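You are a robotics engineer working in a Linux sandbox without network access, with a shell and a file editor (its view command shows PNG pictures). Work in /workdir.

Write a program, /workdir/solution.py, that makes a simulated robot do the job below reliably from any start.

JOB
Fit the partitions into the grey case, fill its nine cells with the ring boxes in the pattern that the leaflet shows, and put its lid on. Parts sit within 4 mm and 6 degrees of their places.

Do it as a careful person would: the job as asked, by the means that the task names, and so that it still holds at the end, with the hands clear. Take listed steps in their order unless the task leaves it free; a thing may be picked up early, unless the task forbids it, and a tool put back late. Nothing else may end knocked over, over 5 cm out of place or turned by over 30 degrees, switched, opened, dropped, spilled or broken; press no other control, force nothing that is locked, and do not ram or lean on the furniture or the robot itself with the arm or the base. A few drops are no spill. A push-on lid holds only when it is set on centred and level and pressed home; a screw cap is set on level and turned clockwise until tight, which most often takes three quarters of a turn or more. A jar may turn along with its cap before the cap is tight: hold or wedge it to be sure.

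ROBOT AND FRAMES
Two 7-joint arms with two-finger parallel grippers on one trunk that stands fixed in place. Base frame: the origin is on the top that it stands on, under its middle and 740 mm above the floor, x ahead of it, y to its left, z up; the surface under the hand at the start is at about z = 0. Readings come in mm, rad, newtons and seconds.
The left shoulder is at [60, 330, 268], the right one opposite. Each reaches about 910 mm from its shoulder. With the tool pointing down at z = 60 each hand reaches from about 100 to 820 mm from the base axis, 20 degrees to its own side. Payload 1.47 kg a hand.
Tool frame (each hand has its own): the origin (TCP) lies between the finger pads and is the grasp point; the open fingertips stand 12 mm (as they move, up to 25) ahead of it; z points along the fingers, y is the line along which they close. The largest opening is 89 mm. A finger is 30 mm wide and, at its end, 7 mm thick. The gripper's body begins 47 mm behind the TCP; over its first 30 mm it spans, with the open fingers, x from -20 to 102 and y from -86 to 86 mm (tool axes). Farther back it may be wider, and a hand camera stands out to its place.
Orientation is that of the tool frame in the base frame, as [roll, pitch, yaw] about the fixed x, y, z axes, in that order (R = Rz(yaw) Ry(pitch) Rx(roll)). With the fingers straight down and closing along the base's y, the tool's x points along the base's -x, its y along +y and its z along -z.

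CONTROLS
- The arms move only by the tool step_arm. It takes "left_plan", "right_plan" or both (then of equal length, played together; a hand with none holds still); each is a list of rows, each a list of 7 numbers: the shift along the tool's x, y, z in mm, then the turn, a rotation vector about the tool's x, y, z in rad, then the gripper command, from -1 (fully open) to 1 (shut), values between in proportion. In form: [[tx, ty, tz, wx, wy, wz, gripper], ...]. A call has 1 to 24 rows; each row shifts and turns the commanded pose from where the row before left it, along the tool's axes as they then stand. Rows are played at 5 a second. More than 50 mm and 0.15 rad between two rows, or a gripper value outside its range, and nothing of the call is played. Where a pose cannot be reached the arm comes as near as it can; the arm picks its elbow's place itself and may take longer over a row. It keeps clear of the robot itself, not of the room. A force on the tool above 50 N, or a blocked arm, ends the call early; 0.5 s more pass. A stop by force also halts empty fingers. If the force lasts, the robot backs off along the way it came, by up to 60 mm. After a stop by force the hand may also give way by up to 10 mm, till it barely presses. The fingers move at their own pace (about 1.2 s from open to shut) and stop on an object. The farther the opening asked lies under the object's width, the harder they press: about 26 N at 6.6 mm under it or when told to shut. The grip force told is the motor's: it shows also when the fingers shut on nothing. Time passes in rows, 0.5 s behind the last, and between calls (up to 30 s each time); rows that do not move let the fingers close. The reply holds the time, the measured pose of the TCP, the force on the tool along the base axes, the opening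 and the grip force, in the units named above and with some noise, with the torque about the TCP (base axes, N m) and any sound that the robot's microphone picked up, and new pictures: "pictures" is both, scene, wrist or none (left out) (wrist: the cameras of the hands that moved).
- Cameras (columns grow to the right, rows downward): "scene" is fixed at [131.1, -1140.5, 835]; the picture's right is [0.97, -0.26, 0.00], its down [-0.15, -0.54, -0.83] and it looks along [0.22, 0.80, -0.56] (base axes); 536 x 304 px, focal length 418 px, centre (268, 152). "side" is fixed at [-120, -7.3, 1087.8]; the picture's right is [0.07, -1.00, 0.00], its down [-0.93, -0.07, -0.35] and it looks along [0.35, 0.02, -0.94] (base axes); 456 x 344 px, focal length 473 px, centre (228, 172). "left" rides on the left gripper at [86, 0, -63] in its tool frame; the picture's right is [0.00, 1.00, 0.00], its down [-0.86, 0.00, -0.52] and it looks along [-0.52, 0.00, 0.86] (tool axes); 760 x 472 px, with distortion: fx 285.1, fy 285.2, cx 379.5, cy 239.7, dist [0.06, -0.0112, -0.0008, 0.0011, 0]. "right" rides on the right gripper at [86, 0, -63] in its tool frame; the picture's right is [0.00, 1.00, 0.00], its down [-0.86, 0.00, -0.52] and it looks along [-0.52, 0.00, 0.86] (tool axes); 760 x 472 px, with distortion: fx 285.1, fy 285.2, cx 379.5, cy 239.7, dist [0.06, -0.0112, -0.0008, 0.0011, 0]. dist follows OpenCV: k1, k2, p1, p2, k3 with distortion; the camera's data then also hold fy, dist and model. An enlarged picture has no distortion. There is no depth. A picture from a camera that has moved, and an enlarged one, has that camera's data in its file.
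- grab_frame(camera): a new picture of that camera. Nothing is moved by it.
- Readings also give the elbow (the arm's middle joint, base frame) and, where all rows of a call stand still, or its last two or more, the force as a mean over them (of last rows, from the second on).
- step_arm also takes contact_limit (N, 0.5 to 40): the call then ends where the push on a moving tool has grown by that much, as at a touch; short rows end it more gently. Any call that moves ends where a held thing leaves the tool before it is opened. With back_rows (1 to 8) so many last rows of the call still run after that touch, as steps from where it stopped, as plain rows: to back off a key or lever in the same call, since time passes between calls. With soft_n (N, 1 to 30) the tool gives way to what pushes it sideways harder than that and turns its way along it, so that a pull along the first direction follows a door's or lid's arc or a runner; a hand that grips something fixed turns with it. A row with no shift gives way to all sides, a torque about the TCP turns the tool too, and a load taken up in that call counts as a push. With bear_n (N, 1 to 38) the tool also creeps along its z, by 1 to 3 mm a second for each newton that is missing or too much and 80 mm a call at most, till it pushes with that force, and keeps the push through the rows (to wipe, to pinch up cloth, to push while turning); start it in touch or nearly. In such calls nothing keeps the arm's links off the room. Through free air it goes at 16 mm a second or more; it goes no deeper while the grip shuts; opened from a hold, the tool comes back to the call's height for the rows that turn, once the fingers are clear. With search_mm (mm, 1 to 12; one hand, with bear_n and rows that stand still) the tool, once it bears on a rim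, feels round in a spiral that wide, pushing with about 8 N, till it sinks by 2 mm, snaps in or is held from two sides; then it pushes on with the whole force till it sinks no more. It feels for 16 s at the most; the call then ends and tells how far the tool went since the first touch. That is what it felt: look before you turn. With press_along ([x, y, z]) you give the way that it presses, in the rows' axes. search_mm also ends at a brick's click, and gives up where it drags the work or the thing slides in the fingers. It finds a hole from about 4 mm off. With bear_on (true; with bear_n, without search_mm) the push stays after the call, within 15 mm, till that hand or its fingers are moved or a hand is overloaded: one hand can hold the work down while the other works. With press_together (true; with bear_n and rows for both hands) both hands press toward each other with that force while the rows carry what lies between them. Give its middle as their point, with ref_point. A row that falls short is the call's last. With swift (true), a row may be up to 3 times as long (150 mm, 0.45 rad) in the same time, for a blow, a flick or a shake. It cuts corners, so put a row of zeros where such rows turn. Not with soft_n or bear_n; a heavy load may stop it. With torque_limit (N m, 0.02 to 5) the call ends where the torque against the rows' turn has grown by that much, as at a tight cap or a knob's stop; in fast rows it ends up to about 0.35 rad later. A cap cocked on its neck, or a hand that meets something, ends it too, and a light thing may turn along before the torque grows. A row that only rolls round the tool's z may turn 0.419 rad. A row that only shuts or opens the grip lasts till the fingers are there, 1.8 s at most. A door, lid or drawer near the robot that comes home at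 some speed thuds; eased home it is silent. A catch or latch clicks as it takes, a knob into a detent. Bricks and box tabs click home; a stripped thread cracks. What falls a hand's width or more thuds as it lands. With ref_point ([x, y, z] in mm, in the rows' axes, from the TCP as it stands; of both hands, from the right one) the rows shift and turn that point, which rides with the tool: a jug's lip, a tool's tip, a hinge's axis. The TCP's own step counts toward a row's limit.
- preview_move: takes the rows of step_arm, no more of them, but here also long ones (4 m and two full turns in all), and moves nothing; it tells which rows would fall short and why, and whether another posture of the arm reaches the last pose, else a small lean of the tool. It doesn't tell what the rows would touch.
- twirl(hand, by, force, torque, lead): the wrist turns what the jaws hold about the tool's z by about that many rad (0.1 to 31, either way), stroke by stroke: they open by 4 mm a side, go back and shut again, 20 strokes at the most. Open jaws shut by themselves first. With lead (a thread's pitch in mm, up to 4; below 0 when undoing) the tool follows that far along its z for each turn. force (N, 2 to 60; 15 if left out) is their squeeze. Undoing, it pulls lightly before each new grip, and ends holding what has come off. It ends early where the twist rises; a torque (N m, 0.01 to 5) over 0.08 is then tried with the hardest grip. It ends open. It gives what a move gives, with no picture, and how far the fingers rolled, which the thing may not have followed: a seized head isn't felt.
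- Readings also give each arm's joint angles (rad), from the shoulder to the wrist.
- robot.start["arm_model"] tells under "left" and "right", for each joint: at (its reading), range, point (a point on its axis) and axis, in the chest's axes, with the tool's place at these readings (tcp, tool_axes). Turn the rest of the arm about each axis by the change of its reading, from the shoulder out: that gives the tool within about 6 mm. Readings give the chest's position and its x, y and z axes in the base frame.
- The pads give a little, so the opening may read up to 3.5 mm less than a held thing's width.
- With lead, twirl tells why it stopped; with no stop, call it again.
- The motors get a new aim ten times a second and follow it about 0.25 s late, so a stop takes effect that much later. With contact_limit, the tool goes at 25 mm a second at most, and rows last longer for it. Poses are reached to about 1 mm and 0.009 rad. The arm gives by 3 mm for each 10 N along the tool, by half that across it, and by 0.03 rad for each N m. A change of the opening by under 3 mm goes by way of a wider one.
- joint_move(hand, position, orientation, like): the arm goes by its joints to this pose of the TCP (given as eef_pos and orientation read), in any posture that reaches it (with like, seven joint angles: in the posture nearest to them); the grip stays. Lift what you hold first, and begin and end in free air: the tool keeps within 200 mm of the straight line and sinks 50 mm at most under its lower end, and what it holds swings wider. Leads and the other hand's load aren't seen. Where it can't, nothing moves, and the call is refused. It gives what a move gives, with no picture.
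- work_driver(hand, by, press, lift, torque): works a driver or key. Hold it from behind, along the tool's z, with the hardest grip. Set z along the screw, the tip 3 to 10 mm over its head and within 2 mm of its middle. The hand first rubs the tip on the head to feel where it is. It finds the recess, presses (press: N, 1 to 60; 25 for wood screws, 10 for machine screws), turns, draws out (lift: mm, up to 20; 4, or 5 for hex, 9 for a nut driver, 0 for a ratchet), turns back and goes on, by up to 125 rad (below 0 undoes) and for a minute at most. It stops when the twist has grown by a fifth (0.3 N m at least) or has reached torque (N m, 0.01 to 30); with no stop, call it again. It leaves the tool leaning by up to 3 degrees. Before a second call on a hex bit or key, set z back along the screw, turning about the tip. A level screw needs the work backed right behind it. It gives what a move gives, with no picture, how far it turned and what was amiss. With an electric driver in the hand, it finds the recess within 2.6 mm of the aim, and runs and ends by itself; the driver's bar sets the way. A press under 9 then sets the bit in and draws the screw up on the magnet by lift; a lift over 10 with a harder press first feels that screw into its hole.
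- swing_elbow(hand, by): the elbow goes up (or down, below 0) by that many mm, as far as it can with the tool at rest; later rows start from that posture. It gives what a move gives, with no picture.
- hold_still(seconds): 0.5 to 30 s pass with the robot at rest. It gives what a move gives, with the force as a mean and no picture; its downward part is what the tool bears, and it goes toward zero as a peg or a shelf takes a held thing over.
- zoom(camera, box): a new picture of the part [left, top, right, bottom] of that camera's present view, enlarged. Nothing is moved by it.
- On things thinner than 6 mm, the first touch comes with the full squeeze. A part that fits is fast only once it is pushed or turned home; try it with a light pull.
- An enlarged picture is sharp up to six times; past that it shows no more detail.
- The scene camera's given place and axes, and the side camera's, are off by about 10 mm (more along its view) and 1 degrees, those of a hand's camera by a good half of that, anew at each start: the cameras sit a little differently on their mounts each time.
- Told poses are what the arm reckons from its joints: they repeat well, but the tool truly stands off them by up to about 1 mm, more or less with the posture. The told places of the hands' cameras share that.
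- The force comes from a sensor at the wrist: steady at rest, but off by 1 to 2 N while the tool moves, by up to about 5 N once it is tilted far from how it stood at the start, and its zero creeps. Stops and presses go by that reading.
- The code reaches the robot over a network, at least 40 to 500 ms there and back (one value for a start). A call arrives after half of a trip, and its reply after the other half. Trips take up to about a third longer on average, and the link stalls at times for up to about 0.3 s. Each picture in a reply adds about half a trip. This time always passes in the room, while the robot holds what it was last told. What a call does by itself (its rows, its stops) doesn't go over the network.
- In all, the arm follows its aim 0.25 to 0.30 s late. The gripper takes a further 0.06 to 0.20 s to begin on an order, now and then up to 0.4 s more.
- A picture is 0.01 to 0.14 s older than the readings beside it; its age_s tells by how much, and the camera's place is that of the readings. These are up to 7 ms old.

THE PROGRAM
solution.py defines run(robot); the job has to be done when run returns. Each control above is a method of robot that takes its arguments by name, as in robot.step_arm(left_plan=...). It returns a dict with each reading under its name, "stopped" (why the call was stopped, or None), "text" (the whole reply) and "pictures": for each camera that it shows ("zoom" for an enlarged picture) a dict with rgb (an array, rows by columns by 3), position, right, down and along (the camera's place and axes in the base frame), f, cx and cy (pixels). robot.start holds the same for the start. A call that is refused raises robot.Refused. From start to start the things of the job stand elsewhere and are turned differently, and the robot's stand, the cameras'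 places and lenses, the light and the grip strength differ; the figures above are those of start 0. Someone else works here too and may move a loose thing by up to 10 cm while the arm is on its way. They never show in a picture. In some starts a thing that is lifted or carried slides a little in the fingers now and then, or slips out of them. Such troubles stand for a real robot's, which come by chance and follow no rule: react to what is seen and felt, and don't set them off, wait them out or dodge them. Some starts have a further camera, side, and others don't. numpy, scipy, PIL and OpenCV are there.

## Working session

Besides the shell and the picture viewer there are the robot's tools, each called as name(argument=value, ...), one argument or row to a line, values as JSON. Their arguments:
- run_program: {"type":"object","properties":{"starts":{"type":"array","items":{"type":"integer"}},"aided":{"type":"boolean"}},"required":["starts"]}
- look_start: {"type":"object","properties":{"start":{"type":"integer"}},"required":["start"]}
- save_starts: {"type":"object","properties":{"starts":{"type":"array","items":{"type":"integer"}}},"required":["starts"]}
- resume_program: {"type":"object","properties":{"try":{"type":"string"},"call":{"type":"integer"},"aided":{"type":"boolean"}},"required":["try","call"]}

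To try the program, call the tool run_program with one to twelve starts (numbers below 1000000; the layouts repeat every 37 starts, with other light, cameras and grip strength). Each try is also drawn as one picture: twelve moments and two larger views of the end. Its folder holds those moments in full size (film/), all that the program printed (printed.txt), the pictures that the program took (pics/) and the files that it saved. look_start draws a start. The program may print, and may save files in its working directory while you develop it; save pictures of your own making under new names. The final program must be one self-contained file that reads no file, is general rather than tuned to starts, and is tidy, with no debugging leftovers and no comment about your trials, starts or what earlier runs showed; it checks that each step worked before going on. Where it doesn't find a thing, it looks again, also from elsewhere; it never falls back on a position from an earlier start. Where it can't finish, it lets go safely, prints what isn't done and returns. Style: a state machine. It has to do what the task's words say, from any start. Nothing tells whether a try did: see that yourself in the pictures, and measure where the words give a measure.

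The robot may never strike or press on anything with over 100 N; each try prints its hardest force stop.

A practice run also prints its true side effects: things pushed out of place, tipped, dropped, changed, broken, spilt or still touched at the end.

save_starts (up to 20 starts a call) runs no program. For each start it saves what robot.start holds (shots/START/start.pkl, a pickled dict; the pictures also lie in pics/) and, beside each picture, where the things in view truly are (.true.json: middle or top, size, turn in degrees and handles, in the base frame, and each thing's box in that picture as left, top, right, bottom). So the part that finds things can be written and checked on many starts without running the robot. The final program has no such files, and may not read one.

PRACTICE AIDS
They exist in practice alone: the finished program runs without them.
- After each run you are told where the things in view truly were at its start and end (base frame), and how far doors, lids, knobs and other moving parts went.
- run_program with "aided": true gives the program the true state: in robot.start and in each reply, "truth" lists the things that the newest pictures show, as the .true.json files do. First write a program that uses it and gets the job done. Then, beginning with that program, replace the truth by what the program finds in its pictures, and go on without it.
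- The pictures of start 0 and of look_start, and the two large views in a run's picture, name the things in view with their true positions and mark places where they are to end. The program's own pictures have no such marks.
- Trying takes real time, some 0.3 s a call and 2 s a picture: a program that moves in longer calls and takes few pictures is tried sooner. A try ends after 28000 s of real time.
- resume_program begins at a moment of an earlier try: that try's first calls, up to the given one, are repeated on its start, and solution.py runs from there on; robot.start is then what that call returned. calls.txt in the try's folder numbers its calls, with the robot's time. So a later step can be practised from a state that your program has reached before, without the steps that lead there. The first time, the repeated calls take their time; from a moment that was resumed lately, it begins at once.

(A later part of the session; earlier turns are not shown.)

```bash
cd /workdir && cat src/e_*.py src/f_*.py src/g_*.py
```

```text
# ---------------------------------------------------------------- the parts and their places

# The case's frame lies on the table under its middle; x points away from the robot, y along the long side.
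CASE_HALF = np.array([85.5, 103.5])
CASE_RIM, CASE_WALL, CASE_FLOOR = 26.0, 3.0, 3.0
SLOT_X, SLOT_Y = 28.0, 34.0
HOLDER_HALF, HOLDER_TOP = np.array([96.5, 114.5]), 12.0
RACK_BED = 6.0
# A part's frame lies at its middle, with x along its length and z up. The lid is measured without its bow.
HALF = {"long": np.array([99.5, 1.5, 11.0]), "short": np.array([81.5, 1.5, 11.0]),
        "box": np.array([27.0, 20.0, 20.0]), "lid": np.array([107.0, 89.0, 14.0])}
BOW_HALF, KNOT_WIDTH = np.array([34.0, 12.0, 10.0]), 22.0
LID_SEAT = 31.0
LEAFLET_HALF_WIDTH, LEAFLET_LENGTH, LEAFLET_TOP, LEAFLET_LEAN = 210.0, 308.0, 268.0, math.radians(30)
# How far toward the camera's end a partition may be held, and the cost; from 12 on that end of a long one is in view.
OFF_CENTRE = {"long": {12: 0, 30: 1.2, 55: 2.9, 0: 2.5, -30: 4.5, -55: 6}, "short": {0: 0, 25: 2.5, -25: 4}}
# The leaflet's view from above: the far row first, each row from left to right.
PATTERN = (("blue", "green", "red"), ("cream", "yellow", "cream"), ("red", "green", "blue"))


class Part:
    def __init__(self, kind, place, colour=None):
        self.kind, self.pose, self.colour = kind, place, colour
        self.half = HALF[kind]
        self.seen_from = 0.0

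    def __str__(self):
        return {"box": f"{self.colour} ring box", "lid": "lid"}.get(self.kind, f"{self.kind} partition")

    def overlaps(self, other):
        """Whether two sightings are too near each other to be of two parts."""
        alike = self.kind == other.kind or {self.kind, other.kind} == {"long", "short"}
        return alike and bool((np.abs(apply(inverse(self.pose), other.pose[:3, 3])) < self.half + 11).all())

    @property
    def blocks(self):
        blocks = [(self.pose, self.half)]
        if self.kind == "lid":
            blocks.append((self.pose @ pose(UP * (self.half[2] + BOW_HALF[2])), BOW_HALF))
        return blocks


class Seat:
    """Where one part belongs, in the case's frame."""

    def __init__(self, kind, x, y, z, yaw, colour=None):
        self.kind, self.colour, self.local = kind, colour, flat_pose(x, y, z, yaw)
        self.part = None
        self.tries = self.searches = 0

    def __str__(self):
        return f"{Part(self.kind, None, self.colour)} at ({self.local[0, 3]:.0f}, {self.local[1, 3]:.0f}) in the case"

    def takes(self, part):
        return (part.kind, part.colour) == (self.kind, self.colour)


def seats_in_order():
    """The leaflet's steps: long partitions, short partitions, the three rows, the lid."""
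    across, level = math.pi / 2, CASE_FLOOR + HALF["long"][2]
    seats = [Seat("long", x, 0, level, across) for x in (SLOT_X, -SLOT_X)]
    seats += [Seat("short", 0, y, level, 0) for y in (SLOT_Y, -SLOT_Y)]
    for row, colours in enumerate(PATTERN):
        seats += [Seat("box", 2 * SLOT_X * (1 - row), 2 * SLOT_Y * (1 - column), CASE_FLOOR + HALF["box"][2],
                       across, colour) for column, colour in enumerate(colours)]
    return seats + [Seat("lid", 0, 0, LID_SEAT, across)]


class Grasp:
    """A way to hold a part: the TCP's pose in the part's frame, and the openings round it."""

    def __init__(self, local, width, play, cost):
        self.local, self.width, self.cost = local, width, cost
        self.opening, self.release = width + 2 * play, width + min(play, 3.5 if width > 30 else 7)

    def squared(self, held):
        """A part's pose in the tool frame once the shut fingers have centred it and turned it square to them."""
        meant = inverse(self.local)
        return pose(held[:3, 3] * (1, 0, 1), rot(rotvec(held[:3, :3] @ meant[:3, :3].T) * (0, 1, 0)) @ meant[:3, :3])


def pinch(yaw, lean, along, lowest, width):
    """The TCP's pose with the fingertips' lower corner at the height lowest and their middle near along."""
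    turn = tool_down(yaw, lean)
    tip = turn[:, 0] * along * (1, 1, 0) + UP * (lowest + 15 * abs(math.sin(lean)))
    return pose(tip - turn[:, 2] * (tip_reach(width) - 6) + UP * 6 * math.cos(lean), turn)


def grasps_for(part):
    """Upright grasps first; the tool leans only about the line along which the fingers close."""
    found = []
    leans = [math.radians(degrees) for degrees in (0, -14, 14, -26, 26, -36, 36)]
    for yaw, lean in itertools.product((0, math.pi), leans):
        if part.kind == "box":
            for turn, width, cost in ((0, 2 * part.half[1], 0), (math.pi / 2, 2 * part.half[0], 1.0)):
                for depth, play, worse in ((14.5, 8, 0), (14.5, 4, 1.5), (6.2, 4, 2.5)):
                    found.append(Grasp(pinch(yaw + turn, lean, 0, part.half[2] - depth, width), width, play,
                                       cost + worse + 5 * abs(lean)))
        elif part.kind == "lid":
            found.append(Grasp(pinch(yaw, lean, 0, part.half[2] + 2.5, KNOT_WIDTH), KNOT_WIDTH, 9, 8 * abs(lean)))
        else:
            for along, worse in OFF_CENTRE[part.kind].items():
                found.append(Grasp(pinch(yaw, lean, along, -3 if abs(along) < 20 else -1, 3), 3, 5.5, worse + 6 * abs(lean)))
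    return found


def tray_blocks(place, half, wall, top):
    return [(place @ pose((x, y, 0)), np.array([half_x, half_y, top]))
            for x, y, half_x, half_y in frame_patch(*(half - wall), wall)]


def frame_patch(half_x, half_y, width):
    """The four rectangles (x, y, half x, half y) of a band that lies round a rectangle."""
    return [(side * (half_x + width / 2), 0, width / 2, half_y + width) for side in (1, -1)] + [
        (0, side * (half_y + width / 2), half_x, width / 2) for side in (1, -1)]


class Table:
    """What is known of the things on the table."""

    def __init__(self):
        self.case = None
        self.leaflet = None
        self.reach = np.full(2, -math.inf)
        self.fence = math.inf
        self.parts = []
        self.seats = seats_in_order()

    def walls(self):
        """Blocks for all that lies ahead of and to the left of the table top that has been seen."""
        far, left = np.maximum(self.reach, (450, 440))
        return [(pose((0, left + 500, 0)), np.array([3000, 500, 3000])), (pose((far + 500, 0, 0)), np.array([500, 3000, 3000]))]

    def leaflet_blocks(self):
        slab = np.array([85, LEAFLET_HALF_WIDTH, LEAFLET_LENGTH / 2])
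        return [] if self.leaflet is None else [(self.leaflet @ pose(matrix=rot((0, LEAFLET_LEAN, 0))) @ pose(slab * (1, 0, 1)), slab)]

    def stands(self):
        """Blocks for the leaflet, and for whatever may stand in the neighbouring workplace beyond the fence."""
        if self.case is None:
            return self.leaflet_blocks()
        return self.leaflet_blocks() + [(pose((self.case[0, 3] + 610, self.fence - 500, 0)), np.array([500, 500, LEAFLET_TOP]))]

    def things(self, without=None):
        """Blocks for the table top and the low things on it."""
        blocks = [(pose(-UP * 100), np.array([3000, 3000, 100]))]
        if self.case is not None:
            blocks += tray_blocks(self.case, CASE_HALF, CASE_WALL, CASE_RIM) + [(self.case, np.r_[CASE_HALF, CASE_FLOOR])]
            blocks += tray_blocks(self.case, HOLDER_HALF, 10.0, HOLDER_TOP)
        return blocks + [block for part in self.parts if part is not without for block in part.blocks]

    def set_case(self, place):
        """The parts that sit in the case go with it."""
        if self.case is not None:
            place = turned_like(place, self.case)
            for seat in self.seats:
                if seat.part:
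                    seat.part.pose = place @ inverse(self.case) @ seat.part.pose
        self.case = place
        self.fence = min(self.fence, place[1, 3] - 400)

    def in_case(self, point):
        return bool((np.abs(apply(inverse(self.case), point)[:2]) < CASE_HALF).all())

    def seat_of(self, part):
        return next((seat for seat in self.seats if seat.part is part), None)

    def forget(self, part):
        if self.seat_of(part):
            self.seat_of(part).part = None
        self.parts = [other for other in self.parts if other is not part]

    def note(self, found):
        """Takes in parts that were just seen; each takes the place of what was thought to stand there."""
        for new in found:
            rivals = [old for old in self.parts if old.overlaps(new)]
            if any(new.seen_from > max(old.seen_from + 60, 260) for old in rivals):
                continue
            old = next((old for old in rivals if str(old) == str(new)), None)
            for other in rivals:
                if other is not old:
                    self.forget(other)
            if old is None:
                self.parts.append(new)
                self.fence = min(self.fence, new.pose[1, 3] - np.abs(new.pose[1, :3]) @ new.half - 30)
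            elif not self.seat_of(old) or apart(old.pose, new.pose)[0] > 6:
                old.pose, old.seen_from = turned_like(new.pose, old.pose), new.seen_from
                if self.seat_of(old):
                    self.seat_of(old).part = None


# ---------------------------------------------------------------- planning a transfer

HOVER = 75.0


def space_for(arm, other, table, opening=None, without=None, other_joints=None):
    other_joints = other.joints if other_joints is None else other_joints
    balls = np.vstack([part[0] for part in all_balls(other.chain, other_joints, hull_balls(other.width))])
    return Space(arm.chain, arm.width if opening is None else opening, arm.load,
                 table.walls(), table.stands(), table.things(without), balls)


def shaft(space, low, height, near=None):
    """A posture at that height over a pose from which the tool can go straight down to it, as (cost, joints)."""
    best = math.inf, None
    for cost, joints in space.best_postures(low, near):
        way = [joints if cost < best[0] else None]
        for fraction in (0.33, 0.67, 1.0):
            if way[-1] is not None:
                way.append(space.chain.follow(way[-1], raised(low, height * fraction)))
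        if way[-1] is not None:
            crowding = space.crowding(np.array(way))
            best = min(best, (cost + crowding.max() - crowding[0], way[-1]), key=lambda option: option[0])
    return best


def finger_gap(tool_pose, openings, blocks):
    """Least gap between the tool and the blocks on its way straight down to a pose."""
    balls = np.vstack([tool_balls(opening) for opening in openings])
    return block_gap(np.array([moved_balls(raised(tool_pose, height), balls) for height in (0, 10, 20, 35, 60)]), blocks).min()


def stand_cost(table, tool_pose, opening):
    gap = finger_gap(tool_pose, (opening,), table.stands())
    return max(0.0, 30 - gap) / 10 if gap > 6 else math.inf


class Transfer:
    """One arm takes one part, with one grasp, to one pose."""

    def __init__(self, cost, arm, part, grasp, goal, over_part, over_goal):
        self.cost, self.arm, self.part, self.grasp, self.goal = cost, arm, part, grasp, goal
        self.over_part, self.over_goal = over_part, over_goal
        self.origin = part.pose


def best_transfer(arms, table, part, goals, shunned, limit=math.inf):
    """The best way to bring the part to one of the poses, or None.

    The first arm is preferred, the idle one is taken as parked, and picks that went wrong before cost more."""
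    best, around = None, table.things(without=part)
    for grasp in sorted(grasps_for(part), key=lambda grasp: grasp.cost):
        if grasp.cost + 1.5 > limit:
            break
        pick = part.pose @ grasp.local
        gap = finger_gap(pick, (grasp.opening, grasp.width), around)
        base = grasp.cost + max(0.0, 4 - gap) / 3 + stand_cost(table, pick, grasp.opening)
        if gap < 0.8 or base + 1.5 > limit:
            continue
        drops = [(goal, goal @ grasp.local) for goal in goals if finger_gap(goal @ grasp.local, (grasp.width,), around) > 0.5]
        for swap, (arm, other) in zip((0.0, 0.8), itertools.permutations(arms)):
            extra = swap + 1.5 * sum(who is arm and np.allclose(apart(where, pick), 0, atol=(8, 0.15)) for who, where in shunned)
            if not drops or not arm.calibrated or base + extra + 1.5 > limit:
                continue
            space = space_for(arm, other, table, grasp.opening, part, other.parking)
            start_cost, start = shaft(space, pick, HOVER)
            for goal, drop in drops:
                cost = base + extra + start_cost + stand_cost(table, drop, grasp.release)
                if cost + 0.7 < limit:
                    end_cost, end = shaft(space, drop, HOVER * 0.7, start)
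                    if cost + end_cost < limit:
                        limit = cost + end_cost
                        best = Transfer(limit, arm, part, grasp, goal, start, end)
    return best


def both_ways(goal):
    return [goal, goal @ flat_pose(0, 0, 0, math.pi)]


def viewpoint(arm, other, table, point, height, yaws, aside=0.0):
    """A posture from which the camera has the point in the part of its picture that the fingers leave free.

    Gives (cost, joints); the tool leans only if it must."""
    space = space_for(arm, other, table, other_joints=other.parking)
    for lean in (0.0, 0.3, -0.25, 0.55):
        options = []
        for yaw in yaws:
            turn = tool_down(yaw, lean)
            sight = turn @ (-0.35, 0, 1)
            eye = point + sight * (height + 63 - point[2]) / sight[2] + turn[:, 1] * aside
            target = pose(eye - turn @ arm.mount[:3, 3], turn)
            if (block_gap(moved_balls(target, tool_balls(arm.width)), table.things() + table.stands()) > 30
                    and not hidden(eye, point[None], table.leaflet_blocks())[0]):
                options += space.best_postures(target, arm.joints, 1)
        if options:
            cost, joints = min(options, key=lambda option: option[0])
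            return cost + 6 * abs(lean), joints
    return math.inf, None


# ---------------------------------------------------------------- pictures

# The tints of each material, from its sheen to its shade.
TINTS = {"table": [(-0.14, -0.15), (-0.19, -0.18)], "grey": [(0.0, 0.0), (0.02, -0.02)],
         "cream": [(0.05, -0.12), (0.05, -0.18)], "card": [(0.12, -0.24), (0.15, -0.33), (0.17, -0.42)],
         "wood": [(0.16, -0.08), (0.22, -0.14), (0.36, -0.22)], "red": [(0.5, 0.08), (0.9, 0.12)],
         "green": [(-0.4, -0.23), (-0.7, -0.33)], "blue": [(-0.14, 0.28), (-0.35, 0.5)],
         "yellow": [(0.21, -0.8), (0.23, -1.2)]}
BOX_COLOURS = sorted({colour for row in PATTERN for colour in row})


def tint_of(rgb):
    """Red and blue against green, as logarithms: the same in light and in shade."""
    level = np.log(rgb + 3.0)
    return level[..., ::2] - level[..., 1:2]


def share(rgb, *materials):
    """From 0 to 1: how surely each colour is that of one of the materials."""
    tint = tint_of(rgb)
    red, blue = tint[..., 0], tint[..., 1]
    own, rest = (np.sqrt(functools.reduce(np.minimum, [
        (red - r) ** 2 + (blue - b) ** 2 for name, tints in TINTS.items() if (name in materials) == chosen
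        for r, b in tints])) for chosen in (True, False))
    return np.clip(0.5 + (rest - own) / (rest + own + 1e-6), 0, 1)


def white_balance(rgb):
    """Gains that give the green table top its usual tint."""
    small = cv2.resize(rgb, None, fx=0.25, fy=0.25, interpolation=cv2.INTER_AREA).reshape(-1, 3)
    tint = tint_of(small.astype(float))
    green = (np.abs(tint.mean(1) + 0.25) < 0.16) & (tint[:, 0] < -0.02) & (small[:, 1] > 40)
    red, blue = np.exp(np.array(TINTS["table"][0]) - np.median(tint[green], 0)) if green.mean() > 0.02 else (1, 1)
    return np.array([red, 1, blue], np.float32)


class View:
    """A picture of a hand camera, with where it was taken from."""

    def __init__(self, picture, arm):
        if arm.gains is None:
            arm.gains = white_balance(picture["rgb"])
        self.arm, self.width = arm, arm.width
        self.rgb = cv2.GaussianBlur(picture["rgb"].astype(np.float32) * arm.gains, (0, 0), 0.7)
        self.rgb *= 100 / max(10.0, np.median(self.rgb[::4, ::4, 1]))
        self.told = camera_pose(picture)
        self.tool = self.told @ inverse(arm.mount)
        self.focal = np.array([picture["f"], picture.get("fy", picture["f"])])
        self.centre = np.array([picture["cx"], picture["cy"]])
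        self.dist = np.array(picture.get("dist", np.zeros(5)), float)

    @property
    def camera(self):
        return self.told @ nudge(self.arm.mount_error)

    @property
    def eye(self):
        return self.camera[:3, 3]

    def pixels(self, points, camera=None):
        """Where the points show; far outside the picture for those that are behind or beside the camera."""
        local = apply(inverse(self.camera if camera is None else camera), points)
        depth = np.maximum(local[..., 2], 1e-3)
        x, y = local[..., 0] / depth, local[..., 1] / depth
        square = np.minimum(x * x + y * y, 3.0)
        k1, k2, p1, p2, k3 = self.dist
        gain = 1 + square * (k1 + square * (k2 + square * k3))
        x, y = np.clip(x, -3, 3), np.clip(y, -3, 3)
        return np.stack([x * gain + 2 * p1 * x * y + p2 * (square + 2 * x * x),
                         y * gain + 2 * p2 * x * y + p1 * (square + 2 * y * y)], -1) * self.focal + self.centre

    def rays(self, pixels):
        matrix = np.array([[self.focal[0], 0, self.centre[0]], [0, self.focal[1], self.centre[1]], [0, 0, 1]])
        flat = cv2.undistortPoints(np.asarray(pixels, float).reshape(-1, 1, 2), matrix, self.dist)[:, 0]
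        return np.column_stack([flat, np.ones(len(flat))]) @ self.camera[:3, :3].T

    def on_level(self, pixels, z):
        """Where the pixels' rays meet the level z; nan for those that do not go down."""
        rays = self.rays(pixels)
        return self.eye + rays * ((z - self.eye[2]) / np.where(rays[:, 2] < -0.05, rays[:, 2], np.nan))[:, None]

    def clear(self):
        """1 where the picture shows something other than the hand's own fingers."""
        balls = moved_balls(self.tool, hull_balls(self.width)[:8] + (0, 0, 0, 8))
        near = np.zeros(self.rgb.shape[:2], np.uint8)
        for ball, pixel in zip(balls, self.pixels(balls[:, :3])):
            radius = self.focal[0] * 1.5 * ball[3] / np.linalg.norm(ball[:3] - self.eye)
            cv2.circle(near, tuple(int(value) for value in pixel), int(radius), 1, -1)
        smooth = cv2.blur(self.rgb, (3, 3))
        brightest = smooth.max(2)
        dark = (brightest < 52) & (brightest - smooth.min(2) < 5 + 0.1 * brightest)
        fingers = cv2.morphologyEx(near & dark, cv2.MORPH_CLOSE, np.ones((3, 3)))
        return 1 - cv2.dilate(cv2.morphologyEx(fingers, cv2.MORPH_OPEN, np.ones((5, 5))), np.ones((5, 5))).astype(np.float32)

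    def at(self, pixels):
        """The colours at an array of pixels, and which of them are in clear view."""
        grid = pixels.reshape(-1, pixels.shape[-2], 2).astype(np.float32)
        colours = cv2.remap(self.rgb, grid, None, cv2.INTER_LINEAR).reshape(pixels.shape[:-1] + (3,))
        return colours, cv2.remap(self.clear, grid, None, cv2.INTER_LINEAR).reshape(pixels.shape[:-1]) > 0.99

    def sample(self, points):
        return self.at(self.pixels(points))

    def steepness(self, points):
        """The sine of the angle at which the camera looks down on the points."""
        return (self.eye[2] - points[..., 2]) / np.linalg.norm(points - self.eye, axis=-1)


class Sheet:
    """A grid on a level plane: rows run along x, columns along y."""

    def __init__(self, centre, half, step):
        self.step = step
        offsets = [np.arange(-h, h + 0.01, step) for h in np.broadcast_to(half, 2)]
        self.points = np.stack([*np.meshgrid(*offsets, indexing="ij"), np.zeros([len(o) for o in offsets])], -1) + centre

    def peaks(self, score, least, spacing):
        """Row and column of the local maxima, the highest first."""
        size = int(spacing / self.step) | 1
        found = np.argwhere((score >= cv2.dilate(score, np.ones((size, size)))) & (score > least))
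        return [tuple(cell) for cell in found[np.argsort(-score[tuple(found.T)])]]

    def layers(self, views, z, *cues):
        """What each cue says of the plane at height z, from the view that sees each cell most steeply; 0 where unseen."""
        points = self.points + UP * z
        colours, steepest = np.zeros(points.shape, np.float32), np.full(points.shape[:2], 0.4)
        for view in views:
            seen, clear = view.sample(points)
            steep = view.steepness(points) * clear
            colours[steep > steepest] = seen[steep > steepest]
            steepest = np.maximum(steep, steepest)
        return [(cue(colours) * (steepest > 0.4)).astype(np.float32) for cue in cues]

    def match(self, patches, yaws, least, spacing):
        """Places where a pattern fits, as (score, pose), the best first.

        A patch is a layer, a weight and rectangles (x, y, half x, half y) over which the layer's mean is taken."""
        reach = max(math.hypot(abs(x) + half_x, abs(y) + half_y) for _, _, parts in patches for x, y, half_x, half_y in parts)
        offsets = Sheet((0, 0, 0), self.step * math.ceil(reach / self.step), self.step).points
        scores = []
        for yaw in yaws:
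            local, total = offsets @ rot((0, 0, yaw)), 0
            for layer, weight, parts in patches:
                kernel = sum(np.clip(0.5 + (half_x - np.abs(local[..., 0] - x)) / self.step, 0, 1)
                             * np.clip(0.5 + (half_y - np.abs(local[..., 1] - y)) / self.step, 0, 1)
                             for x, y, half_x, half_y in parts)
                total = total + cv2.filter2D(layer, -1, weight * kernel / kernel.sum(), borderType=cv2.BORDER_CONSTANT)
            scores.append(total)
        best, turn = np.max(scores, 0), np.argmax(scores, 0)
        return [(best[cell], flat_pose(*self.points[cell], yaws[turn[cell]])) for cell in self.peaks(best, least, spacing)]
```

```bash
cd /workdir && cat src/h_*.py src/i_*.py src/j_*.py src/k_*.py
```

```text
# ---------------------------------------------------------------- fitting edges

class Edge:
    """A straight edge in a thing's frame. Across it, toward out, its cue falls; with no cue any step counts.

    For a thin line the cue falls to both sides."""

    def __init__(self, a, b, out, cue, spacing=5.0, weight=1.0, thin=False):
        a, b = np.asarray(a, float), np.asarray(b, float)
        self.along = (b - a) / np.linalg.norm(b - a)
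        trim = min(2.5, 0.35 * np.linalg.norm(b - a)) * self.along
        self.points = line_points(a + trim, b - trim, spacing)
        self.out, self.cue, self.weight, self.thin = np.asarray(out, float), cue, weight, thin

    def strength(self, colours, span):
        inner, middle, outer = slice(None, -2 * span), slice(span, -span), slice(2 * span, None)
        level = colours if self.cue is None else self.cue(colours)
        if self.thin:
            return level[:, middle] - np.maximum(level[:, inner], level[:, outer])
        level = cv2.blur(level, (2 * span - 3, 1))
        fall = level[:, inner] - level[:, outer]
        return np.linalg.norm(fall, axis=2) / 2 if self.cue is None else fall

    def find(self, view, place, reach, blocks):
        """For the points in clear view: the points, the pixels of the nearby step (nan for none), the normals."""
        points = apply(place, self.points)
        pixels, ahead, beside = view.pixels(points + np.array([(0, 0, 0), self.along, self.out])[:, None] @ place[:3, :3].T)
        tangents = (ahead - pixels) / np.maximum(np.linalg.norm(ahead - pixels, axis=1, keepdims=True), 1e-6)
        normals = tangents[:, ::-1] * (1, -1)
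        normals *= np.sign(((beside - pixels) * normals).sum(1, keepdims=True))
        span = 6 if self.thin else max(2, reach // 2)
        offsets = np.arange(-2 * reach - span - 1, 2 * reach + span + 2) / 2
        lanes = np.array([-1.0, 0.0, 1.0])[:, None, None, None] * tangents[:, None]
        colours, clear = view.at(pixels[:, None] + normals[:, None] * offsets[:, None] + lanes)
        clear, offsets = clear.all(0), offsets[span:-span]
        clear = clear[:, :-2 * span] & clear[:, 2 * span:]
        strength = self.strength(colours.mean(0), span)
        peak = (strength * clear * np.exp(-0.5 * (offsets / reach) ** 2))[:, 1:-1].argmax(1) + 1
        before, top, after = (strength[np.arange(len(peak)), peak + i] for i in (-1, 0, 1))
        offset = offsets[peak] + np.clip(0.25 * (before - after) / np.minimum(before - 2 * top + after, -1e-6), -1, 1)
        found = pixels + normals * np.where((top > 5) & (top > 0.97 * np.maximum(before, after)), offset, np.nan)[:, None]
        shown = clear[:, len(offsets) // 2] & ~hidden(view.eye, points, blocks)
        return self.points[shown], found[shown], normals[shown]


def hidden(eye, points, blocks):
    """Which points lie behind one of the blocks, or close beside its outline."""
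    result = np.zeros(len(points), bool)
    for place, half in blocks:
        start = apply(inverse(place), eye)
        rays = apply(inverse(place), points) - start + 1e-9
        low, high = (-half - 1.5 - start) / rays, (half + 1.5 - start) / rays
        enter, leave = np.minimum(low, high).max(1), np.maximum(low, high).min(1)
        result |= (enter < leave) & (enter < 0.97) & (leave > 0)
    return result


class Fit:
    """The pose at which a model's edges fall on those in the pictures.

    model(eye) gives the edges to be seen from a point of the thing's frame. loose tells how far the pose may be off
    along and about its own axes, and blocks what may stand in the way."""

    MOUNT_LOOSE = np.array([6.0, 6.0, 6.0, 0.012, 0.012, 0.012])

    def __init__(self, views, model, start, loose, reaches=(8, 4, 2), blocks=()):
        self.views, self.model, self.start, self.loose, self.blocks = views, model, start, np.asarray(loose, float), blocks
        self.pose, self.change, self.found = start, np.zeros(6), []
        for reach in reaches:
            self.search(reach)
            self.solve(max(0.5, reach / 5))

    def search(self, reach):
        self.found = [(view, edge, *edge.find(view, self.pose, reach, self.blocks))
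                      for view in self.views for edge in self.model(apply(inverse(self.pose), view.eye))]

    def solve(self, scale, calibrate=False):
        """Moves the pose, and with calibrate also the camera on its hand, to suit the steps that were found."""
        arm, batches = self.views[0].arm, []
        spread = np.r_[self.loose, self.MOUNT_LOOSE * calibrate]
        values, free = np.r_[self.change, arm.mount_error], spread > 0
        for view in self.views:
            columns = [np.concatenate(column) for column in zip(*(
                (points, pixels, normals, np.full(len(points), edge.weight))
                for source, edge, points, pixels, normals in self.found if source is view))]
            batches.append((view, *(column[np.isfinite(columns[1][:, 0])] for column in columns)))

        def misses(scaled):
            values[free] = scaled * spread[free]
            place, parts = self.start @ nudge(values[:6]), [scaled]
            for view, points, pixels, normals, weights in batches:
                miss = ((view.pixels(apply(place, points), view.told @ nudge(values[6:])) - pixels) * normals).sum(1)
                parts.append(weights * np.sign(miss) * np.sqrt(np.log1p((miss / scale) ** 2)))
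            return np.concatenate(parts)

        best = least_squares(misses, values[free] / spread[free], method="lm", xtol=1e-3, ftol=1e-4, max_nfev=200)
        values[free] = best.x * spread[free]
        self.pose, self.change, arm.mount_error = self.start @ nudge(values[:6]), values[:6], values[6:]

    def support(self, chosen=lambda edge: True, within=1.5):
        """Of the chosen edges: how many points have a step where the model puts them, and how many are in view."""
        hits = shown = 0
        for view, edge, points, pixels, normals in self.found:
            if chosen(edge) and len(points):
                miss = ((view.pixels(apply(self.pose, points)) - pixels) * normals).sum(1)
                hits, shown = hits + int((np.abs(miss) < within).sum()), shown + len(points)
        return hits, shown

    def quality(self, least=10, **options):
        """The share of the edges in view that fit; it counts as if at least so many points were in view."""
        hits, shown = self.support(**options)
        return hits / max(shown, least)


def calibrate(fits):
    """Finds how a camera truly sits on its hand from the fits of one thing in several views; gives the joint fit."""
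    joint = Fit([fit.views[0] for fit in fits], fits[0].model, fits[0].start, ON_TABLE, (), fits[0].blocks)
    for fit in fits:
        turn = inverse(joint.pose) @ fit.pose
        flip = np.array([-1, -1, 1]) if turn[0, 0] < 0 else 1
        joint.found += [(view, edge, points * flip, pixels, normals) for view, edge, points, pixels, normals in fit.found]
    joint.solve(20.0, calibrate=True)
    for reach in (3, 2, 2):
        joint.solve(1.0, calibrate=True)
        joint.search(reach)
    joint.solve(0.5, calibrate=True)
    return joint


def of(*materials):
    return lambda rgb: 40 * share(rgb, *materials)


def mix(red, green, blue):
    return lambda rgb: rgb @ np.array([red, green, blue], np.float32)


def ring(corners, cue, sign=1, **options):
    """The edges of a level polygon round the origin whose corners run anticlockwise."""
    return [Edge(a, b, sign * np.cross(b - a, UP) / np.linalg.norm(b - a), cue, **options)
            for a, b in zip(corners, np.roll(corners, -1, 0))]


def outline(half, cue, eye):
    """The edges of a block that stand against the background; very short ones count more."""
    edges, axes = [], np.eye(3)
    for i, side_j, side_k in itertools.product(range(3), (1, -1), (1, -1)):
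        j, k = (i + 1) % 3, (i + 2) % 3
        if (side_j * eye[j] > half[j]) != (side_k * eye[k] > half[k]):
            corner = side_j * axes[j] + side_k * axes[k]
            edges.append(Edge((corner - axes[i]) * half, (corner + axes[i]) * half, corner, cue,
                              weight=2.5 if half[i] < 2 else 1.0))
    return edges


# ---------------------------------------------------------------- finding things

ON_TABLE = np.array([15.0, 15.0, 0, 0, 0, 0.15])


def paper(rgb):
    return share(rgb, "grey", "cream") * np.clip((rgb[..., 1] - 70) / 30, 0, 1)


def signed(cue):
    return lambda rgb: 2 * cue(rgb) - 1


def bare_table(rgb):
    return (np.abs(tint_of(rgb) - np.mean(TINTS["table"], 0)).max(-1) < 0.075) * (rgb[..., 1] > 25) * 1.0


def sheet_under(views, step, reach=520):
    eyes = np.array([view.eye for view in views]) * (1, 1, 0)
    return Sheet((eyes.max(0) + eyes.min(0)) / 2, (eyes.max(0) - eyes.min(0))[:2] / 2 + reach, step)


def table_reach(view):
    """How far ahead and to the left bare table top is seen: there is no wall before that."""
    small = cv2.resize(view.rgb, None, fx=0.5, fy=0.5, interpolation=cv2.INTER_AREA)
    bare = cv2.morphologyEx(bare_table(cv2.blur(small, (3, 3))).astype(np.uint8), cv2.MORPH_OPEN, np.ones((7, 7)))
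    points = view.on_level(np.argwhere(bare)[:, ::-1] * 2 + 0.5, 0) if bare.any() else np.zeros((0, 3))
    points = points[np.linalg.norm(points - view.eye, axis=1) < 2.6 * view.eye[2]]
    return np.sort(points[:, :2], 0)[-12] if len(points) > 100 else np.full(2, -math.inf)


def case_edges(eye):
    """The outer edge of the rim, but not where the wall under it shows as a sliver that would blur it."""
    edges = ring(rectangle(*CASE_HALF, CASE_RIM), mix(0, 0, 1), spacing=7)
    return [edge for edge in edges if not 0.012 < (eye - edge.points[0]) @ edge.out / (eye[2] - CASE_RIM) < 0.12 + eye[2] / 1500]


def fit_case(view, start, loose, blocks=()):
    """First by the border of its grey, which nothing inside the case can mimic, then by the rim's edge."""
    border = ring(rectangle(*CASE_HALF, CASE_RIM), of("grey", "cream"), spacing=10)
    rough = Fit([view], lambda eye: border, start, loose, (26, 12, 6), blocks)
    return Fit([view], case_edges, rough.pose, loose, (6, 3, 2), blocks)


def find_case(views, least=70):
    """The empty case, with at least so many points of its rim in view: a pale floor in a wooden holder on the table."""
    sheet = sheet_under(views, 4.0)
    pale, = sheet.layers(views, CASE_RIM / 2, signed(paper))
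    wood, bare = sheet.layers(views, HOLDER_TOP, lambda rgb: share(rgb, "wood"), signed(bare_table))
    patches = [(pale, 1.0, [(0, 0, *(CASE_HALF - 10))]), (wood, 1.0, frame_patch(*CASE_HALF, 12)),
               (bare, 0.5, frame_patch(*(HOLDER_HALF + 4), 12))]
    for _, place in sheet.match(patches, np.radians(np.arange(-84, 91, 6)), 0.7, 150)[:3]:
        view = min(views, key=lambda view: np.linalg.norm(view.pixels(place[:3, 3]) - view.centre + (0, 60)))
        for leeway in (1.0, 0.2):
            fit = fit_case(view, place, ON_TABLE + leeway * np.array([0, 0, 8, 0.01, 0.01, 0]))
            if fit.quality(least) > 0.7:
                fit.start = flat_pose(*place_on_level(view, fit.pose, 0), wrap(yaw_of(fit.pose), math.pi))
                return fit
    return None


def place_on_level(view, place, z):
    """The point at height z on the line from the camera through the pose."""
    return view.eye + (place[:3, 3] - view.eye) * (z - view.eye[2]) / (place[2, 3] - view.eye[2])


def find_leaflet(view, far_wall):
    """The foot of the leaflet's stand, as (score, pose): bare table in front and at both sides, paper behind."""
    sheet = sheet_under([view], 4.0)
    pale, bare = sheet.layers([view], 0, signed(paper), signed(bare_table))
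    half = LEAFLET_HALF_WIDTH
    patches = [(pale, 1.0, [(12, 0, 10, half)]), (pale, -0.5, [(-7, 0, 5, half)]), (bare, 0.3, [(-12, 0, 10, half)]),
               (pale, 0.3, [(8, side * (half - 12), 6, 10) for side in (1, -1)]),
               (pale, -0.3, [(6, side * (half + 16), 6, 10) for side in (1, -1)])]
    found = sheet.match(patches, np.radians(np.arange(-24, 25, 2)), 1.2, 300)
    return next((foot for foot in found if foot[1][0, 3] < far_wall - 80), (0.0, None))


# ---------------------------------------------------------------- finding ring boxes

PRINT_FRAME = 21.5, 14.5
PRINT_DIAMOND = np.array([(5.8, 0, 20), (0, 6.8, 20), (-5.8, 0, 20), (0, -6.8, 20)])


def ink(colour):
    """A cue that is high on the print: gold on the dark boxes, brown on the pale ones."""
    return mix(-0.5, -0.5, 0) if colour in ("cream", "yellow") else mix(0.5, 0.5, 0)


def box_print(colour, scale=1.0):
    frame = ring(rectangle(*PRINT_FRAME, HALF["box"][2]) * scale, ink(colour), spacing=3.5, thin=True)
    return frame + ring(PRINT_DIAMOND * scale, ink(colour), spacing=2.0)


def fit_held_box(view, colour, start, loose):
    """The pose of a box between the fingers, which squeeze it a little, by its outline and its print; or None."""
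    scale, pressed = np.ones(3), np.abs(view.tool[:3, 1] @ start[:3, :2]).argmax()
    scale[pressed] = np.clip(view.width / (2 * HALF["box"][pressed]), 0.95, 1)
    border = functools.partial(outline, (HALF["box"] - (0.5, 0.5, 0)) * scale, of(colour))

    def model(eye):
        return border(eye) + box_print(colour, scale) * int(eye[2] - HALF["box"][2] > 0.2 * np.linalg.norm(eye))

    fit = Fit([view], model, Fit([view], border, start, loose, (22, 10)).pose, loose, (5, 3, 2))
    return fit.pose if fit.quality(25, within=2) > 0.5 else None


def box_colour(view, place):
    angles = np.linspace(0, 2 * math.pi, 24, endpoint=False)
    around = np.column_stack([10.5 * np.cos(angles), 10.5 * np.sin(angles), np.full(24, HALF["box"][2])])
    colours, clear = view.sample(apply(place, around))
    if clear.mean() < 0.5:
        return None
    middle = np.median(colours[clear], 0)
    return max(BOX_COLOURS, key=lambda colour: share(middle, colour, *["grey"] * (colour == "cream")))


def diamonds(view, sheet, top):
    """Small spots that are lighter or darker than the even ground round them, at the height top."""
    level, = sheet.layers([view], top, lambda rgb: np.log(rgb[..., 0] + rgb[..., 1] + 20))
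    radius = np.linalg.norm(Sheet((0, 0, 0), 12, sheet.step).points, axis=2)
    spot, band = (1.0 * mask / mask.sum() for mask in (radius < 3.5, (radius > 8.5) & (radius < 12)))
    ground = cv2.filter2D(level, -1, band)
    rough = np.sqrt(np.abs(cv2.filter2D(level * level, -1, band) - ground * ground))
    score = (np.abs(cv2.filter2D(level, -1, spot) - ground) - 1.5 * rough) * (ground > 3)
    for row, column in sheet.peaks(score, 0.08, 25)[:40]:
        near = slice(max(0, row - 5), row + 6), slice(max(0, column - 5), column + 6)
        weights = np.abs(level[near] - ground[row, column])
        weights = np.maximum(weights - 0.5 * weights.max(), 0)[..., None]
        yield (sheet.points[near] * weights).sum((0, 1)) / weights.sum() + UP * top


def find_boxes(view, sheet, level):
    """Upright boxes with their middle near that level: a diamond, and round it the printed frame at some turn and height."""
    boxes, top = [], level + HALF["box"][2]
    yaws, heights = np.radians(np.arange(0, 180, 3)), top + np.array([0, -7, 7, 15, 24])
    frame = np.array([np.vstack([edge.points + shift * edge.out for edge in box_print("red")[:4]])
                      for shift in (0, -2.5, 2.5)]) * (1, 1, 0)
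    turned = np.einsum("yij,lpj->lypi", turns(2, yaws), frame)
    for spot in diamonds(view, sheet, top):
        colour = box_colour(view, pose(spot - UP * HALF["box"][2]))
        if colour is None:
            continue
        tops = np.array([place_on_level(view, pose(spot), z) for z in heights])
        colours, clear = view.sample(turned[:, None] + tops[:, None, None])
        on, inside, outside = ink(colour)(colours)
        score = (np.clip(on - np.maximum(inside, outside), 0, 12) * clear.all(0)).mean(2)
        height, turn = np.unravel_index(score.argmax(), score.shape)
        if score.max() > 2:
            start = flat_pose(*tops[height] - UP * HALF["box"][2], yaws[turn])
            fit = Fit([view], lambda eye: box_print(colour), start, (4, 4, 8, 0.03, 0.03, 0.1), (4, 3, 2))
            if fit.quality(36) > 0.7:
                boxes.append(Part("box", fit.pose, colour))
    return boxes


# ---------------------------------------------------------------- finding partitions and the lid

LID_FRAME, RIBBON_HALF = 16.5, 7.0
LIT_CARD = mix(1, 0, -0.6)


def any_card(rgb):
    return np.minimum(rgb[..., 0] - rgb[..., 2], 40) * share(rgb, "card", "cream")


def fit_partition(view, kind, start, loose):
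    """The pose of a partition that is seen from near, or None: first across, then along by an end that is in view."""
    half = HALF[kind]
    model = functools.partial(outline, half, any_card)
    fit = Fit([view], model, start, np.r_[0, loose[1:]], (22, 10, 5))
    eye = apply(inverse(fit.pose), view.eye)[0]
    shifts = np.arange(-20, 20, 0.5)
    for end in np.sign([eye, -eye]):
        line = [(end * (half[0] + shift), 0, half[2] * np.sign(half[0] - end * eye)) for shift in shifts]
        colours, clear = view.sample(apply(fit.pose, line))
        shift = shifts[np.cumsum((any_card(colours) - 10) * clear).argmax()]
        if clear[np.abs(shifts) < 4].all() and clear[np.abs(shifts - shift) < 2].all():
            if abs(shift) > 18:
                return None
            fit = Fit([view], model, fit.pose @ pose((end * shift, 0, 0)), loose, (5, 3))
            break
    return fit.pose if fit.quality(20, within=2) > 0.6 else None


def fit_seated_partition(view, kind, seat):
    """The pose of a partition in its slots, seen from the side; either end may have stayed up on the rim."""
    half = HALF[kind]
    slope = math.asin((CASE_RIM - CASE_FLOOR) / (2 * half[0]))
    starts = [seat @ pose(UP * half[0] * abs(math.sin(angle)), rot((0, angle, 0))) for angle in (0, slope, -slope)]
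    fits = [Fit([view], functools.partial(outline, half, any_card), start, (1, 0.5, 3, 0, 0.03, 0.003), (6, 3)) for start in starts]
    best = max(fits, key=lambda fit: fit.quality(30))
    return best.pose if best.quality(30) > 0.5 else None


def card_lines(view, sheet, level):
    """Thin lines of card at the height of a partition's top, as (score, kind, pose of the partition)."""
    bright, card = sheet.layers([view], level + HALF["long"][2], LIT_CARD, lambda rgb: share(rgb, "card", "cream"))
    ridge = cv2.morphologyEx(cv2.GaussianBlur(bright, (0, 0), 0.6), cv2.MORPH_TOPHAT, np.ones((7, 7))) * card
    lines = cv2.HoughLines((ridge > 9).astype(np.uint8), 1, math.pi / 360, int(90 / sheet.step))
    along = np.arange(-np.hypot(*ridge.shape), np.hypot(*ridge.shape), 0.5)
    for distance, angle in [] if lines is None else lines[:150, 0]:
        cells = np.outer(along, (-math.sin(angle), math.cos(angle))) + distance * np.array([math.cos(angle), math.sin(angle)])
        profile = cv2.remap(ridge, cells[None].astype(np.float32), None, cv2.INTER_LINEAR)[0]
        profile = np.minimum(profile, 10) + 0.05 * profile - 5
        for kind in ("long", "short"):
            score = np.convolve(profile, np.ones(int(4 * HALF[kind][0] / sheet.step)), "same") * sheet.step / 2
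            column, row = cells[score.argmax()]
            yield score.max(), kind, flat_pose(*sheet.points[0, 0] + (row * sheet.step, column * sheet.step, level), -angle)


def find_partitions(view, sheet, level):
    """Upright partitions, with their middle at that level, that are seen steeply and with both ends free."""
    parts, tried = [], []
    for score, kind, place in sorted(card_lines(view, sheet, level), key=lambda line: -line[0]):
        if score < 500 or any((np.abs(apply(inverse(other), place[:3, 3])[:2]) < (120, 14)).all() for other in tried):
            continue
        tried.append(place)
        beyond = apply(place, [(side * (HALF[kind][0] + gap), 0, HALF[kind][2]) for side in (1, -1) for gap in (0, 7, 14)])
        if view.sample(beyond)[1].all() and view.steepness(beyond).min() > 0.5 and view.steepness(place[:3, 3]) > 0.8:
            fit = Fit([view], lambda eye: ring(rectangle(*HALF[kind]), LIT_CARD), place, (5, 3, 0, 0, 0, 0.03), (5, 3, 2))
            if fit.quality(66, within=2) > 0.6:
                parts.append(Part(kind, fit.pose))
    return parts


@functools.cache
def lid_top():
    half = HALF["lid"]
    edges = ring(rectangle(*half), None, spacing=7) + ring(rectangle(*(half - (LID_FRAME, LID_FRAME, 0))), None, spacing=7)
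    for side, end in itertools.product((1, -1), repeat=2):
        edges.append(Edge((side * RIBBON_HALF, end * 25, half[2]), (side * RIBBON_HALF, end * half[1], half[2]),
                          (side, 0, 0), mix(1, -1, 0), spacing=4))
    return edges + [Edge((-RIBBON_HALF, end * half[1], half[2]), (RIBBON_HALF, end * half[1], half[2]), (0, end, 0),
                         mix(1, -1, 0), spacing=3) for end in (1, -1)]


def fit_lid(view, start, loose, reaches=(20, 12, 6, 3, 2)):
    """The lid's pose, or None. One frame width along the ribbon the edges fit nearly as well, so those poses are tried too."""
    fits = [Fit([view], lambda eye: lid_top(), start, loose, reaches)]
    fits += [Fit([view], lambda eye: lid_top(), fits[0].pose @ pose((0, shift, 0)), loose, (5, 3, 2))
             for shift in (LID_FRAME, -LID_FRAME)]
    best = max(fits, key=lambda fit: fit.quality(150))
    return best.pose if best.quality(150) > 0.6 else None


def find_lid(view, sheet, level):
    """The lid, bow up, with its middle at that level: a red ribbon across a grey frame."""
    half = HALF["lid"]
    red, grey = sheet.layers([view], level + half[2], lambda rgb: share(rgb, "red"), signed(lambda rgb: share(rgb, "grey")))
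    patches = [(red, 1.0, [(0, 0, RIBBON_HALF, half[1])]),
               (red, -1.0, [(side * 22, end * 60, 6, 28) for side in (1, -1) for end in (1, -1)]),
               (grey, 0.5, frame_patch(half[0] - LID_FRAME, half[1] - LID_FRAME, LID_FRAME))]
    for _, place in sheet.match(patches, np.radians(np.arange(0, 180, 4)), 0.65, 150)[:2]:
        place = fit_lid(view, raised(place, level), (8, 8, 5, 0.02, 0.02, 0.06), (10, 6, 3, 2))
        if place is not None:
            return [Part("lid", place)]
    return []
```

```bash
cd /workdir && cat src/l_*.py tail.py
```

```text
# ---------------------------------------------------------------- looking over the table

def resting(view, place, half, level):
    """The pose of a part whose top was measured, put right by knowing that it stands level at that height."""
    if abs(place[2, 3] - level) > 4 + np.linalg.norm(place[:3, 3] - view.eye) / 50 or tilt_of(place) > 0.07:
        return place
    return levelled(pose(place_on_level(view, place @ pose(UP * half[2]), level + half[2]), place[:3, :3]), level)


def partition_level(view, table, place):
    """How high a partition's middle is: it stands in the case, in the wooden rack or on the table."""
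    if table.in_case(place[:3, 3]):
        return CASE_FLOOR + HALF["long"][2]
    beside = apply(levelled(place, RACK_BED), [[(x, y, 0) for x in range(-60, 61, 10)] for y in (-14, -7, 7, 14)])
    colours, clear = view.sample(beside)
    return HALF["long"][2] + RACK_BED * bool((share(colours, "wood") * clear).mean(1).max() > 0.4)


def parts_in(view, table, centre, half, kinds):
    """The parts of those kinds that stand within a square on the table."""
    centre, found = centre * (1, 1, 0), []
    if "box" in kinds:
        found += find_boxes(view, Sheet(centre, half, 1.5), HALF["box"][2])
    if "lid" in kinds:
        found += find_lid(view, Sheet(centre, half + 100, 4.0), HALF["lid"][2])
    for part in found:
        part.pose = resting(view, part.pose, part.half, part.half[2] + CASE_FLOOR * table.in_case(part.pose[:3, 3]))
    if "long" in kinds or "short" in kinds:
        for part in find_partitions(view, Sheet(centre, half + 100, 1.5), RACK_BED + HALF["long"][2]):
            level = partition_level(view, table, part.pose)
            part.pose = levelled(pose(place_on_level(view, raised(part.pose, part.half[2]), level + part.half[2]),
                                      part.pose[:3, :3]), level)
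            found += [] if table.in_case(part.pose[:3, 3]) else [part]
    for part in found:
        part.seen_from = np.linalg.norm(part.pose[:3, 3] - view.eye)
    return [part for part in found if not hidden(view.eye, raised(part.pose, part.half[2])[None, :3, 3], table.leaflet_blocks())[0]]


class Survey:
    """Keeps track of where on the table a missing part could still be."""

    def __init__(self, table):
        self.table = table
        self.sheet = Sheet((400, table.case[1, 3] + 60, 20), (400, 540), 10.0)
        self.unseen = np.ones(self.sheet.points.shape[:2])
        self.promise = np.ones_like(self.unseen)
        self.coarseness = np.full_like(self.unseen, 1000.0)
        self.colours = np.zeros(self.sheet.points.shape, np.float32)

    def near(self, point, radius):
        return np.linalg.norm((self.sheet.points - point)[..., :2], axis=2) < radius

    def note(self, view):
        points = self.sheet.points
        colours, clear = view.sample(points)
        clear &= ~hidden(view.eye, points.reshape(-1, 3), self.table.leaflet_blocks()).reshape(clear.shape)
        coarseness = np.linalg.norm(points - view.eye, axis=2) / np.maximum(view.steepness(points), 0.1)
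        better = clear & (coarseness < self.coarseness)
        self.coarseness[better], self.colours[better] = coarseness[better], colours[better]
        self.unseen[clear & (coarseness < 700)] = 0

    def suspect(self, point):
        """Something was lost or moved near this point."""
        near = self.near(point, 130)
        self.unseen[near], self.promise[near], self.coarseness[near] = 6, 1, 1000
        self.unseen[self.near(point, 60)] = 30

    def next_spot(self, seat):
        """The most promising spot: one with the part's colour that no known thing explains, or one not seen yet."""
        materials = {"box": (seat.colour,), "lid": ("red",)}.get(seat.kind, ("card", "wood"))
        cells = np.concatenate([self.sheet.points, np.zeros(self.unseen.shape + (1,))], 2)[:, :, None] * (1, 1, 0, 1)
        known = self.table.things()[1:] + self.table.walls() + self.table.stands()
        hint = 25 * share(self.colours, *materials) + 1 - bare_table(self.colours)
        worth = self.unseen + hint * (self.coarseness < 1000) * (block_gap(cells, known) > 25)
        worth *= self.promise * (block_gap(cells, self.table.walls() + self.table.stands()) > 15)
        spot = self.sheet.points[np.unravel_index(cv2.GaussianBlur(worth, (0, 0), 5).argmax(), worth.shape)]
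        self.promise[self.near(spot, 110)] *= 0.03
        return spot


# ================================================================ DEV TAIL
import pickle, time, traceback
np.set_printoptions(precision=1, suppress=True, linewidth=200)
LOG = []


class Spy:
    def __init__(self, robot):
        self.robot, self.start, self.Refused = robot, robot.start, robot.Refused
        self.truth, self.t, self.calls, self.pics = robot.start.get("truth"), 0.0, 0, 0

    def __getattr__(self, name):
        def call(**kw):
            try:
                r = getattr(self.robot, name)(**kw)
            except self.Refused as e:
                self.calls += 1
                print(f"    #{self.calls} REFUSED {name} {kw.get('hand')} {np.array(kw.get('position', []))} {str(e)[:300]}")
                raise
            self.calls += 1
            self.t = r.get("t", self.t)
            if r.get("truth") and name == "grab_frame":
                self.truth = r["truth"]
            if r.get("stopped"):
                h = kw.get("hand") or ("left" if "left_plan" in kw else "right")
                print(f"    #{self.calls} stopped {name}: {r['stopped']} pos {np.array(r[h + '_eef_pos'])} F {np.array(r[h + '_contact_force'])} w {r[h + '_grip_width']}")
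            return r
        return call


def true_of(spy, part, place):
    name = {"box": f"{part.colour} ring box", "lid": "window lid"}.get(part.kind, f"{part.kind} partition")
    c = [x for x in spy.truth or [] if x["name"].startswith(name)]
    if not c or place is None:
        return "no truth" if place is not None else "NONE"
    x = min(c, key=lambda x: np.linalg.norm(np.array(x["centre"]) - place[:3, 3]))
    d = place[:3, 3] - np.array(x["centre"]) + UP * 10 * (part.kind == "lid")
    return f"err {d} yaw {math.degrees(wrap(yaw_of(place) - math.radians(x['yaw']), math.pi)):.1f}"


def show(p):
    return "None" if p is None else f"{p[:3, 3]} yaw {math.degrees(yaw_of(p)):.1f} tilt {math.degrees(tilt_of(p)):.1f}"


class DevJob(Job):
    def look(self):
        view = super().look()
        self.robot.pics += 1
        LOG.append(dict(arm=self.arm.name, tool=view.tool, width=view.width, mount=self.arm.mount, mount_error=self.arm.mount_error.copy(),
                        gains=self.arm.gains, truth=self.robot.truth, state=self.now, call=self.robot.calls, held=self.held, case=self.table.case,
                        part=self.transfer and (self.transfer.part.kind, self.transfer.part.colour, self.transfer.part.pose), told=view.told,
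                        focal=view.focal, centre=view.centre, dist=view.dist))
        print(f"    pic {len(LOG) - 1} call {self.robot.calls} tool {view.tool[:3, 3]}")
        return view

    def measure(self, view, part, *a):
        place = super().measure(view, part, *a)
        print(f"    measure {part}: {show(place)} {true_of(self.robot, part, place)}")
        return place

    def measure_held(self, view):
        place = super().measure_held(view)
        moved = None if place is None else (inverse(view.tool @ self.held) @ place)
        print(f"    held: {show(place)} {true_of(self.robot, self.transfer.part, place)} vs expected {show(moved)}")
        return place

    def note_case(self, view, *a):
        before = self.table.case
        ok = super().note_case(view, *a)
        c = [x for x in self.robot.truth or [] if x["name"] == "trade case"]
        print(f"    case ok {ok} moved {self.table.case[:2, 3] - before[:2, 3]} {math.degrees(yaw_of(self.table.case) - yaw_of(before)):.2f}",
              f"err {self.table.case[:2, 3] - c[0]['centre'][:2]} {math.degrees(wrap(yaw_of(self.table.case) - math.radians(c[0]['yaw'] + 90), math.pi)):.2f}" if c else "")
        return ok

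    def note_parts(self, view, *a):
        seen = super().note_parts(view, *a)
        bad = [f"{p} {p.pose[:3, 3]} {true_of(self.robot, p, p.pose)}" for p in seen]
        print(f"    saw {len(seen)}, known {len(self.table.parts)}" + ("\n      " + "\n      ".join(bad) if self.now in ("calibrate", "search") and bad else ""))
        return seen

    def lower(self, *a, **k):
        gap = super().lower(*a, **k)
        print(f"    lowered: gap {gap:.1f} F {self.arm.reading('contact_force')} T {self.arm.reading('wrist_torque') * 100}")
        return gap

    def in_place(self, seat, place):
        ok = super().in_place(seat, place)
        print(f"    in_place {ok}: {show(inverse(self.table.case @ seat.local) @ turned_like(place, self.table.case @ seat.local))}")
        return ok


def logged(name):
    plain = getattr(Job, name)

    @functools.wraps(plain)
    def state(self):
        self.now, t0 = name, time.process_time()
        print(f"[{self.robot.t:.0f}s #{self.robot.calls}] {name}")
        try:
            return plain(self)
        finally:
            if name == "choose" and self.transfer:
                t = self.transfer
                print(f"    -> {self.seat}: {t.arm.name} cost {t.cost:.1f} from {show(t.part.pose)} grasp {t.grasp.local[:3, 3]} w {t.grasp.width} open {t.grasp.opening} tilt {180 - math.degrees(tilt_of(t.grasp.local)):.0f}")
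            if name in ("find_case", "calibrate"):
                print(f"    case {show(self.table.case)} leaflet {show(self.table.leaflet)} reach {self.table.reach}", [(a.name, a.calibrated, a.mount_error * (1, 1, 1, 57, 57, 57)) for a in self.arms])
            if time.process_time() - t0 > 3:
                print(f"    cpu {time.process_time() - t0:.1f}")
    return state


for _name in ("find_case calibrate search choose inspect approach reach grasp carry line_up set_partition set_box set_lid "
              "try_again release verify recover finish").split():
    setattr(DevJob, _name, logged(_name))


def run(robot):
    spy = Spy(robot)
    try:
        DevJob(spy).run()
    except Exception:
        print(traceback.format_exc())
    print(f"END t {spy.t:.0f} calls {spy.calls} pics {spy.pics} cpu {time.process_time():.0f}")
    pickle.dump(LOG, open("log2.pkl", "wb"))
```

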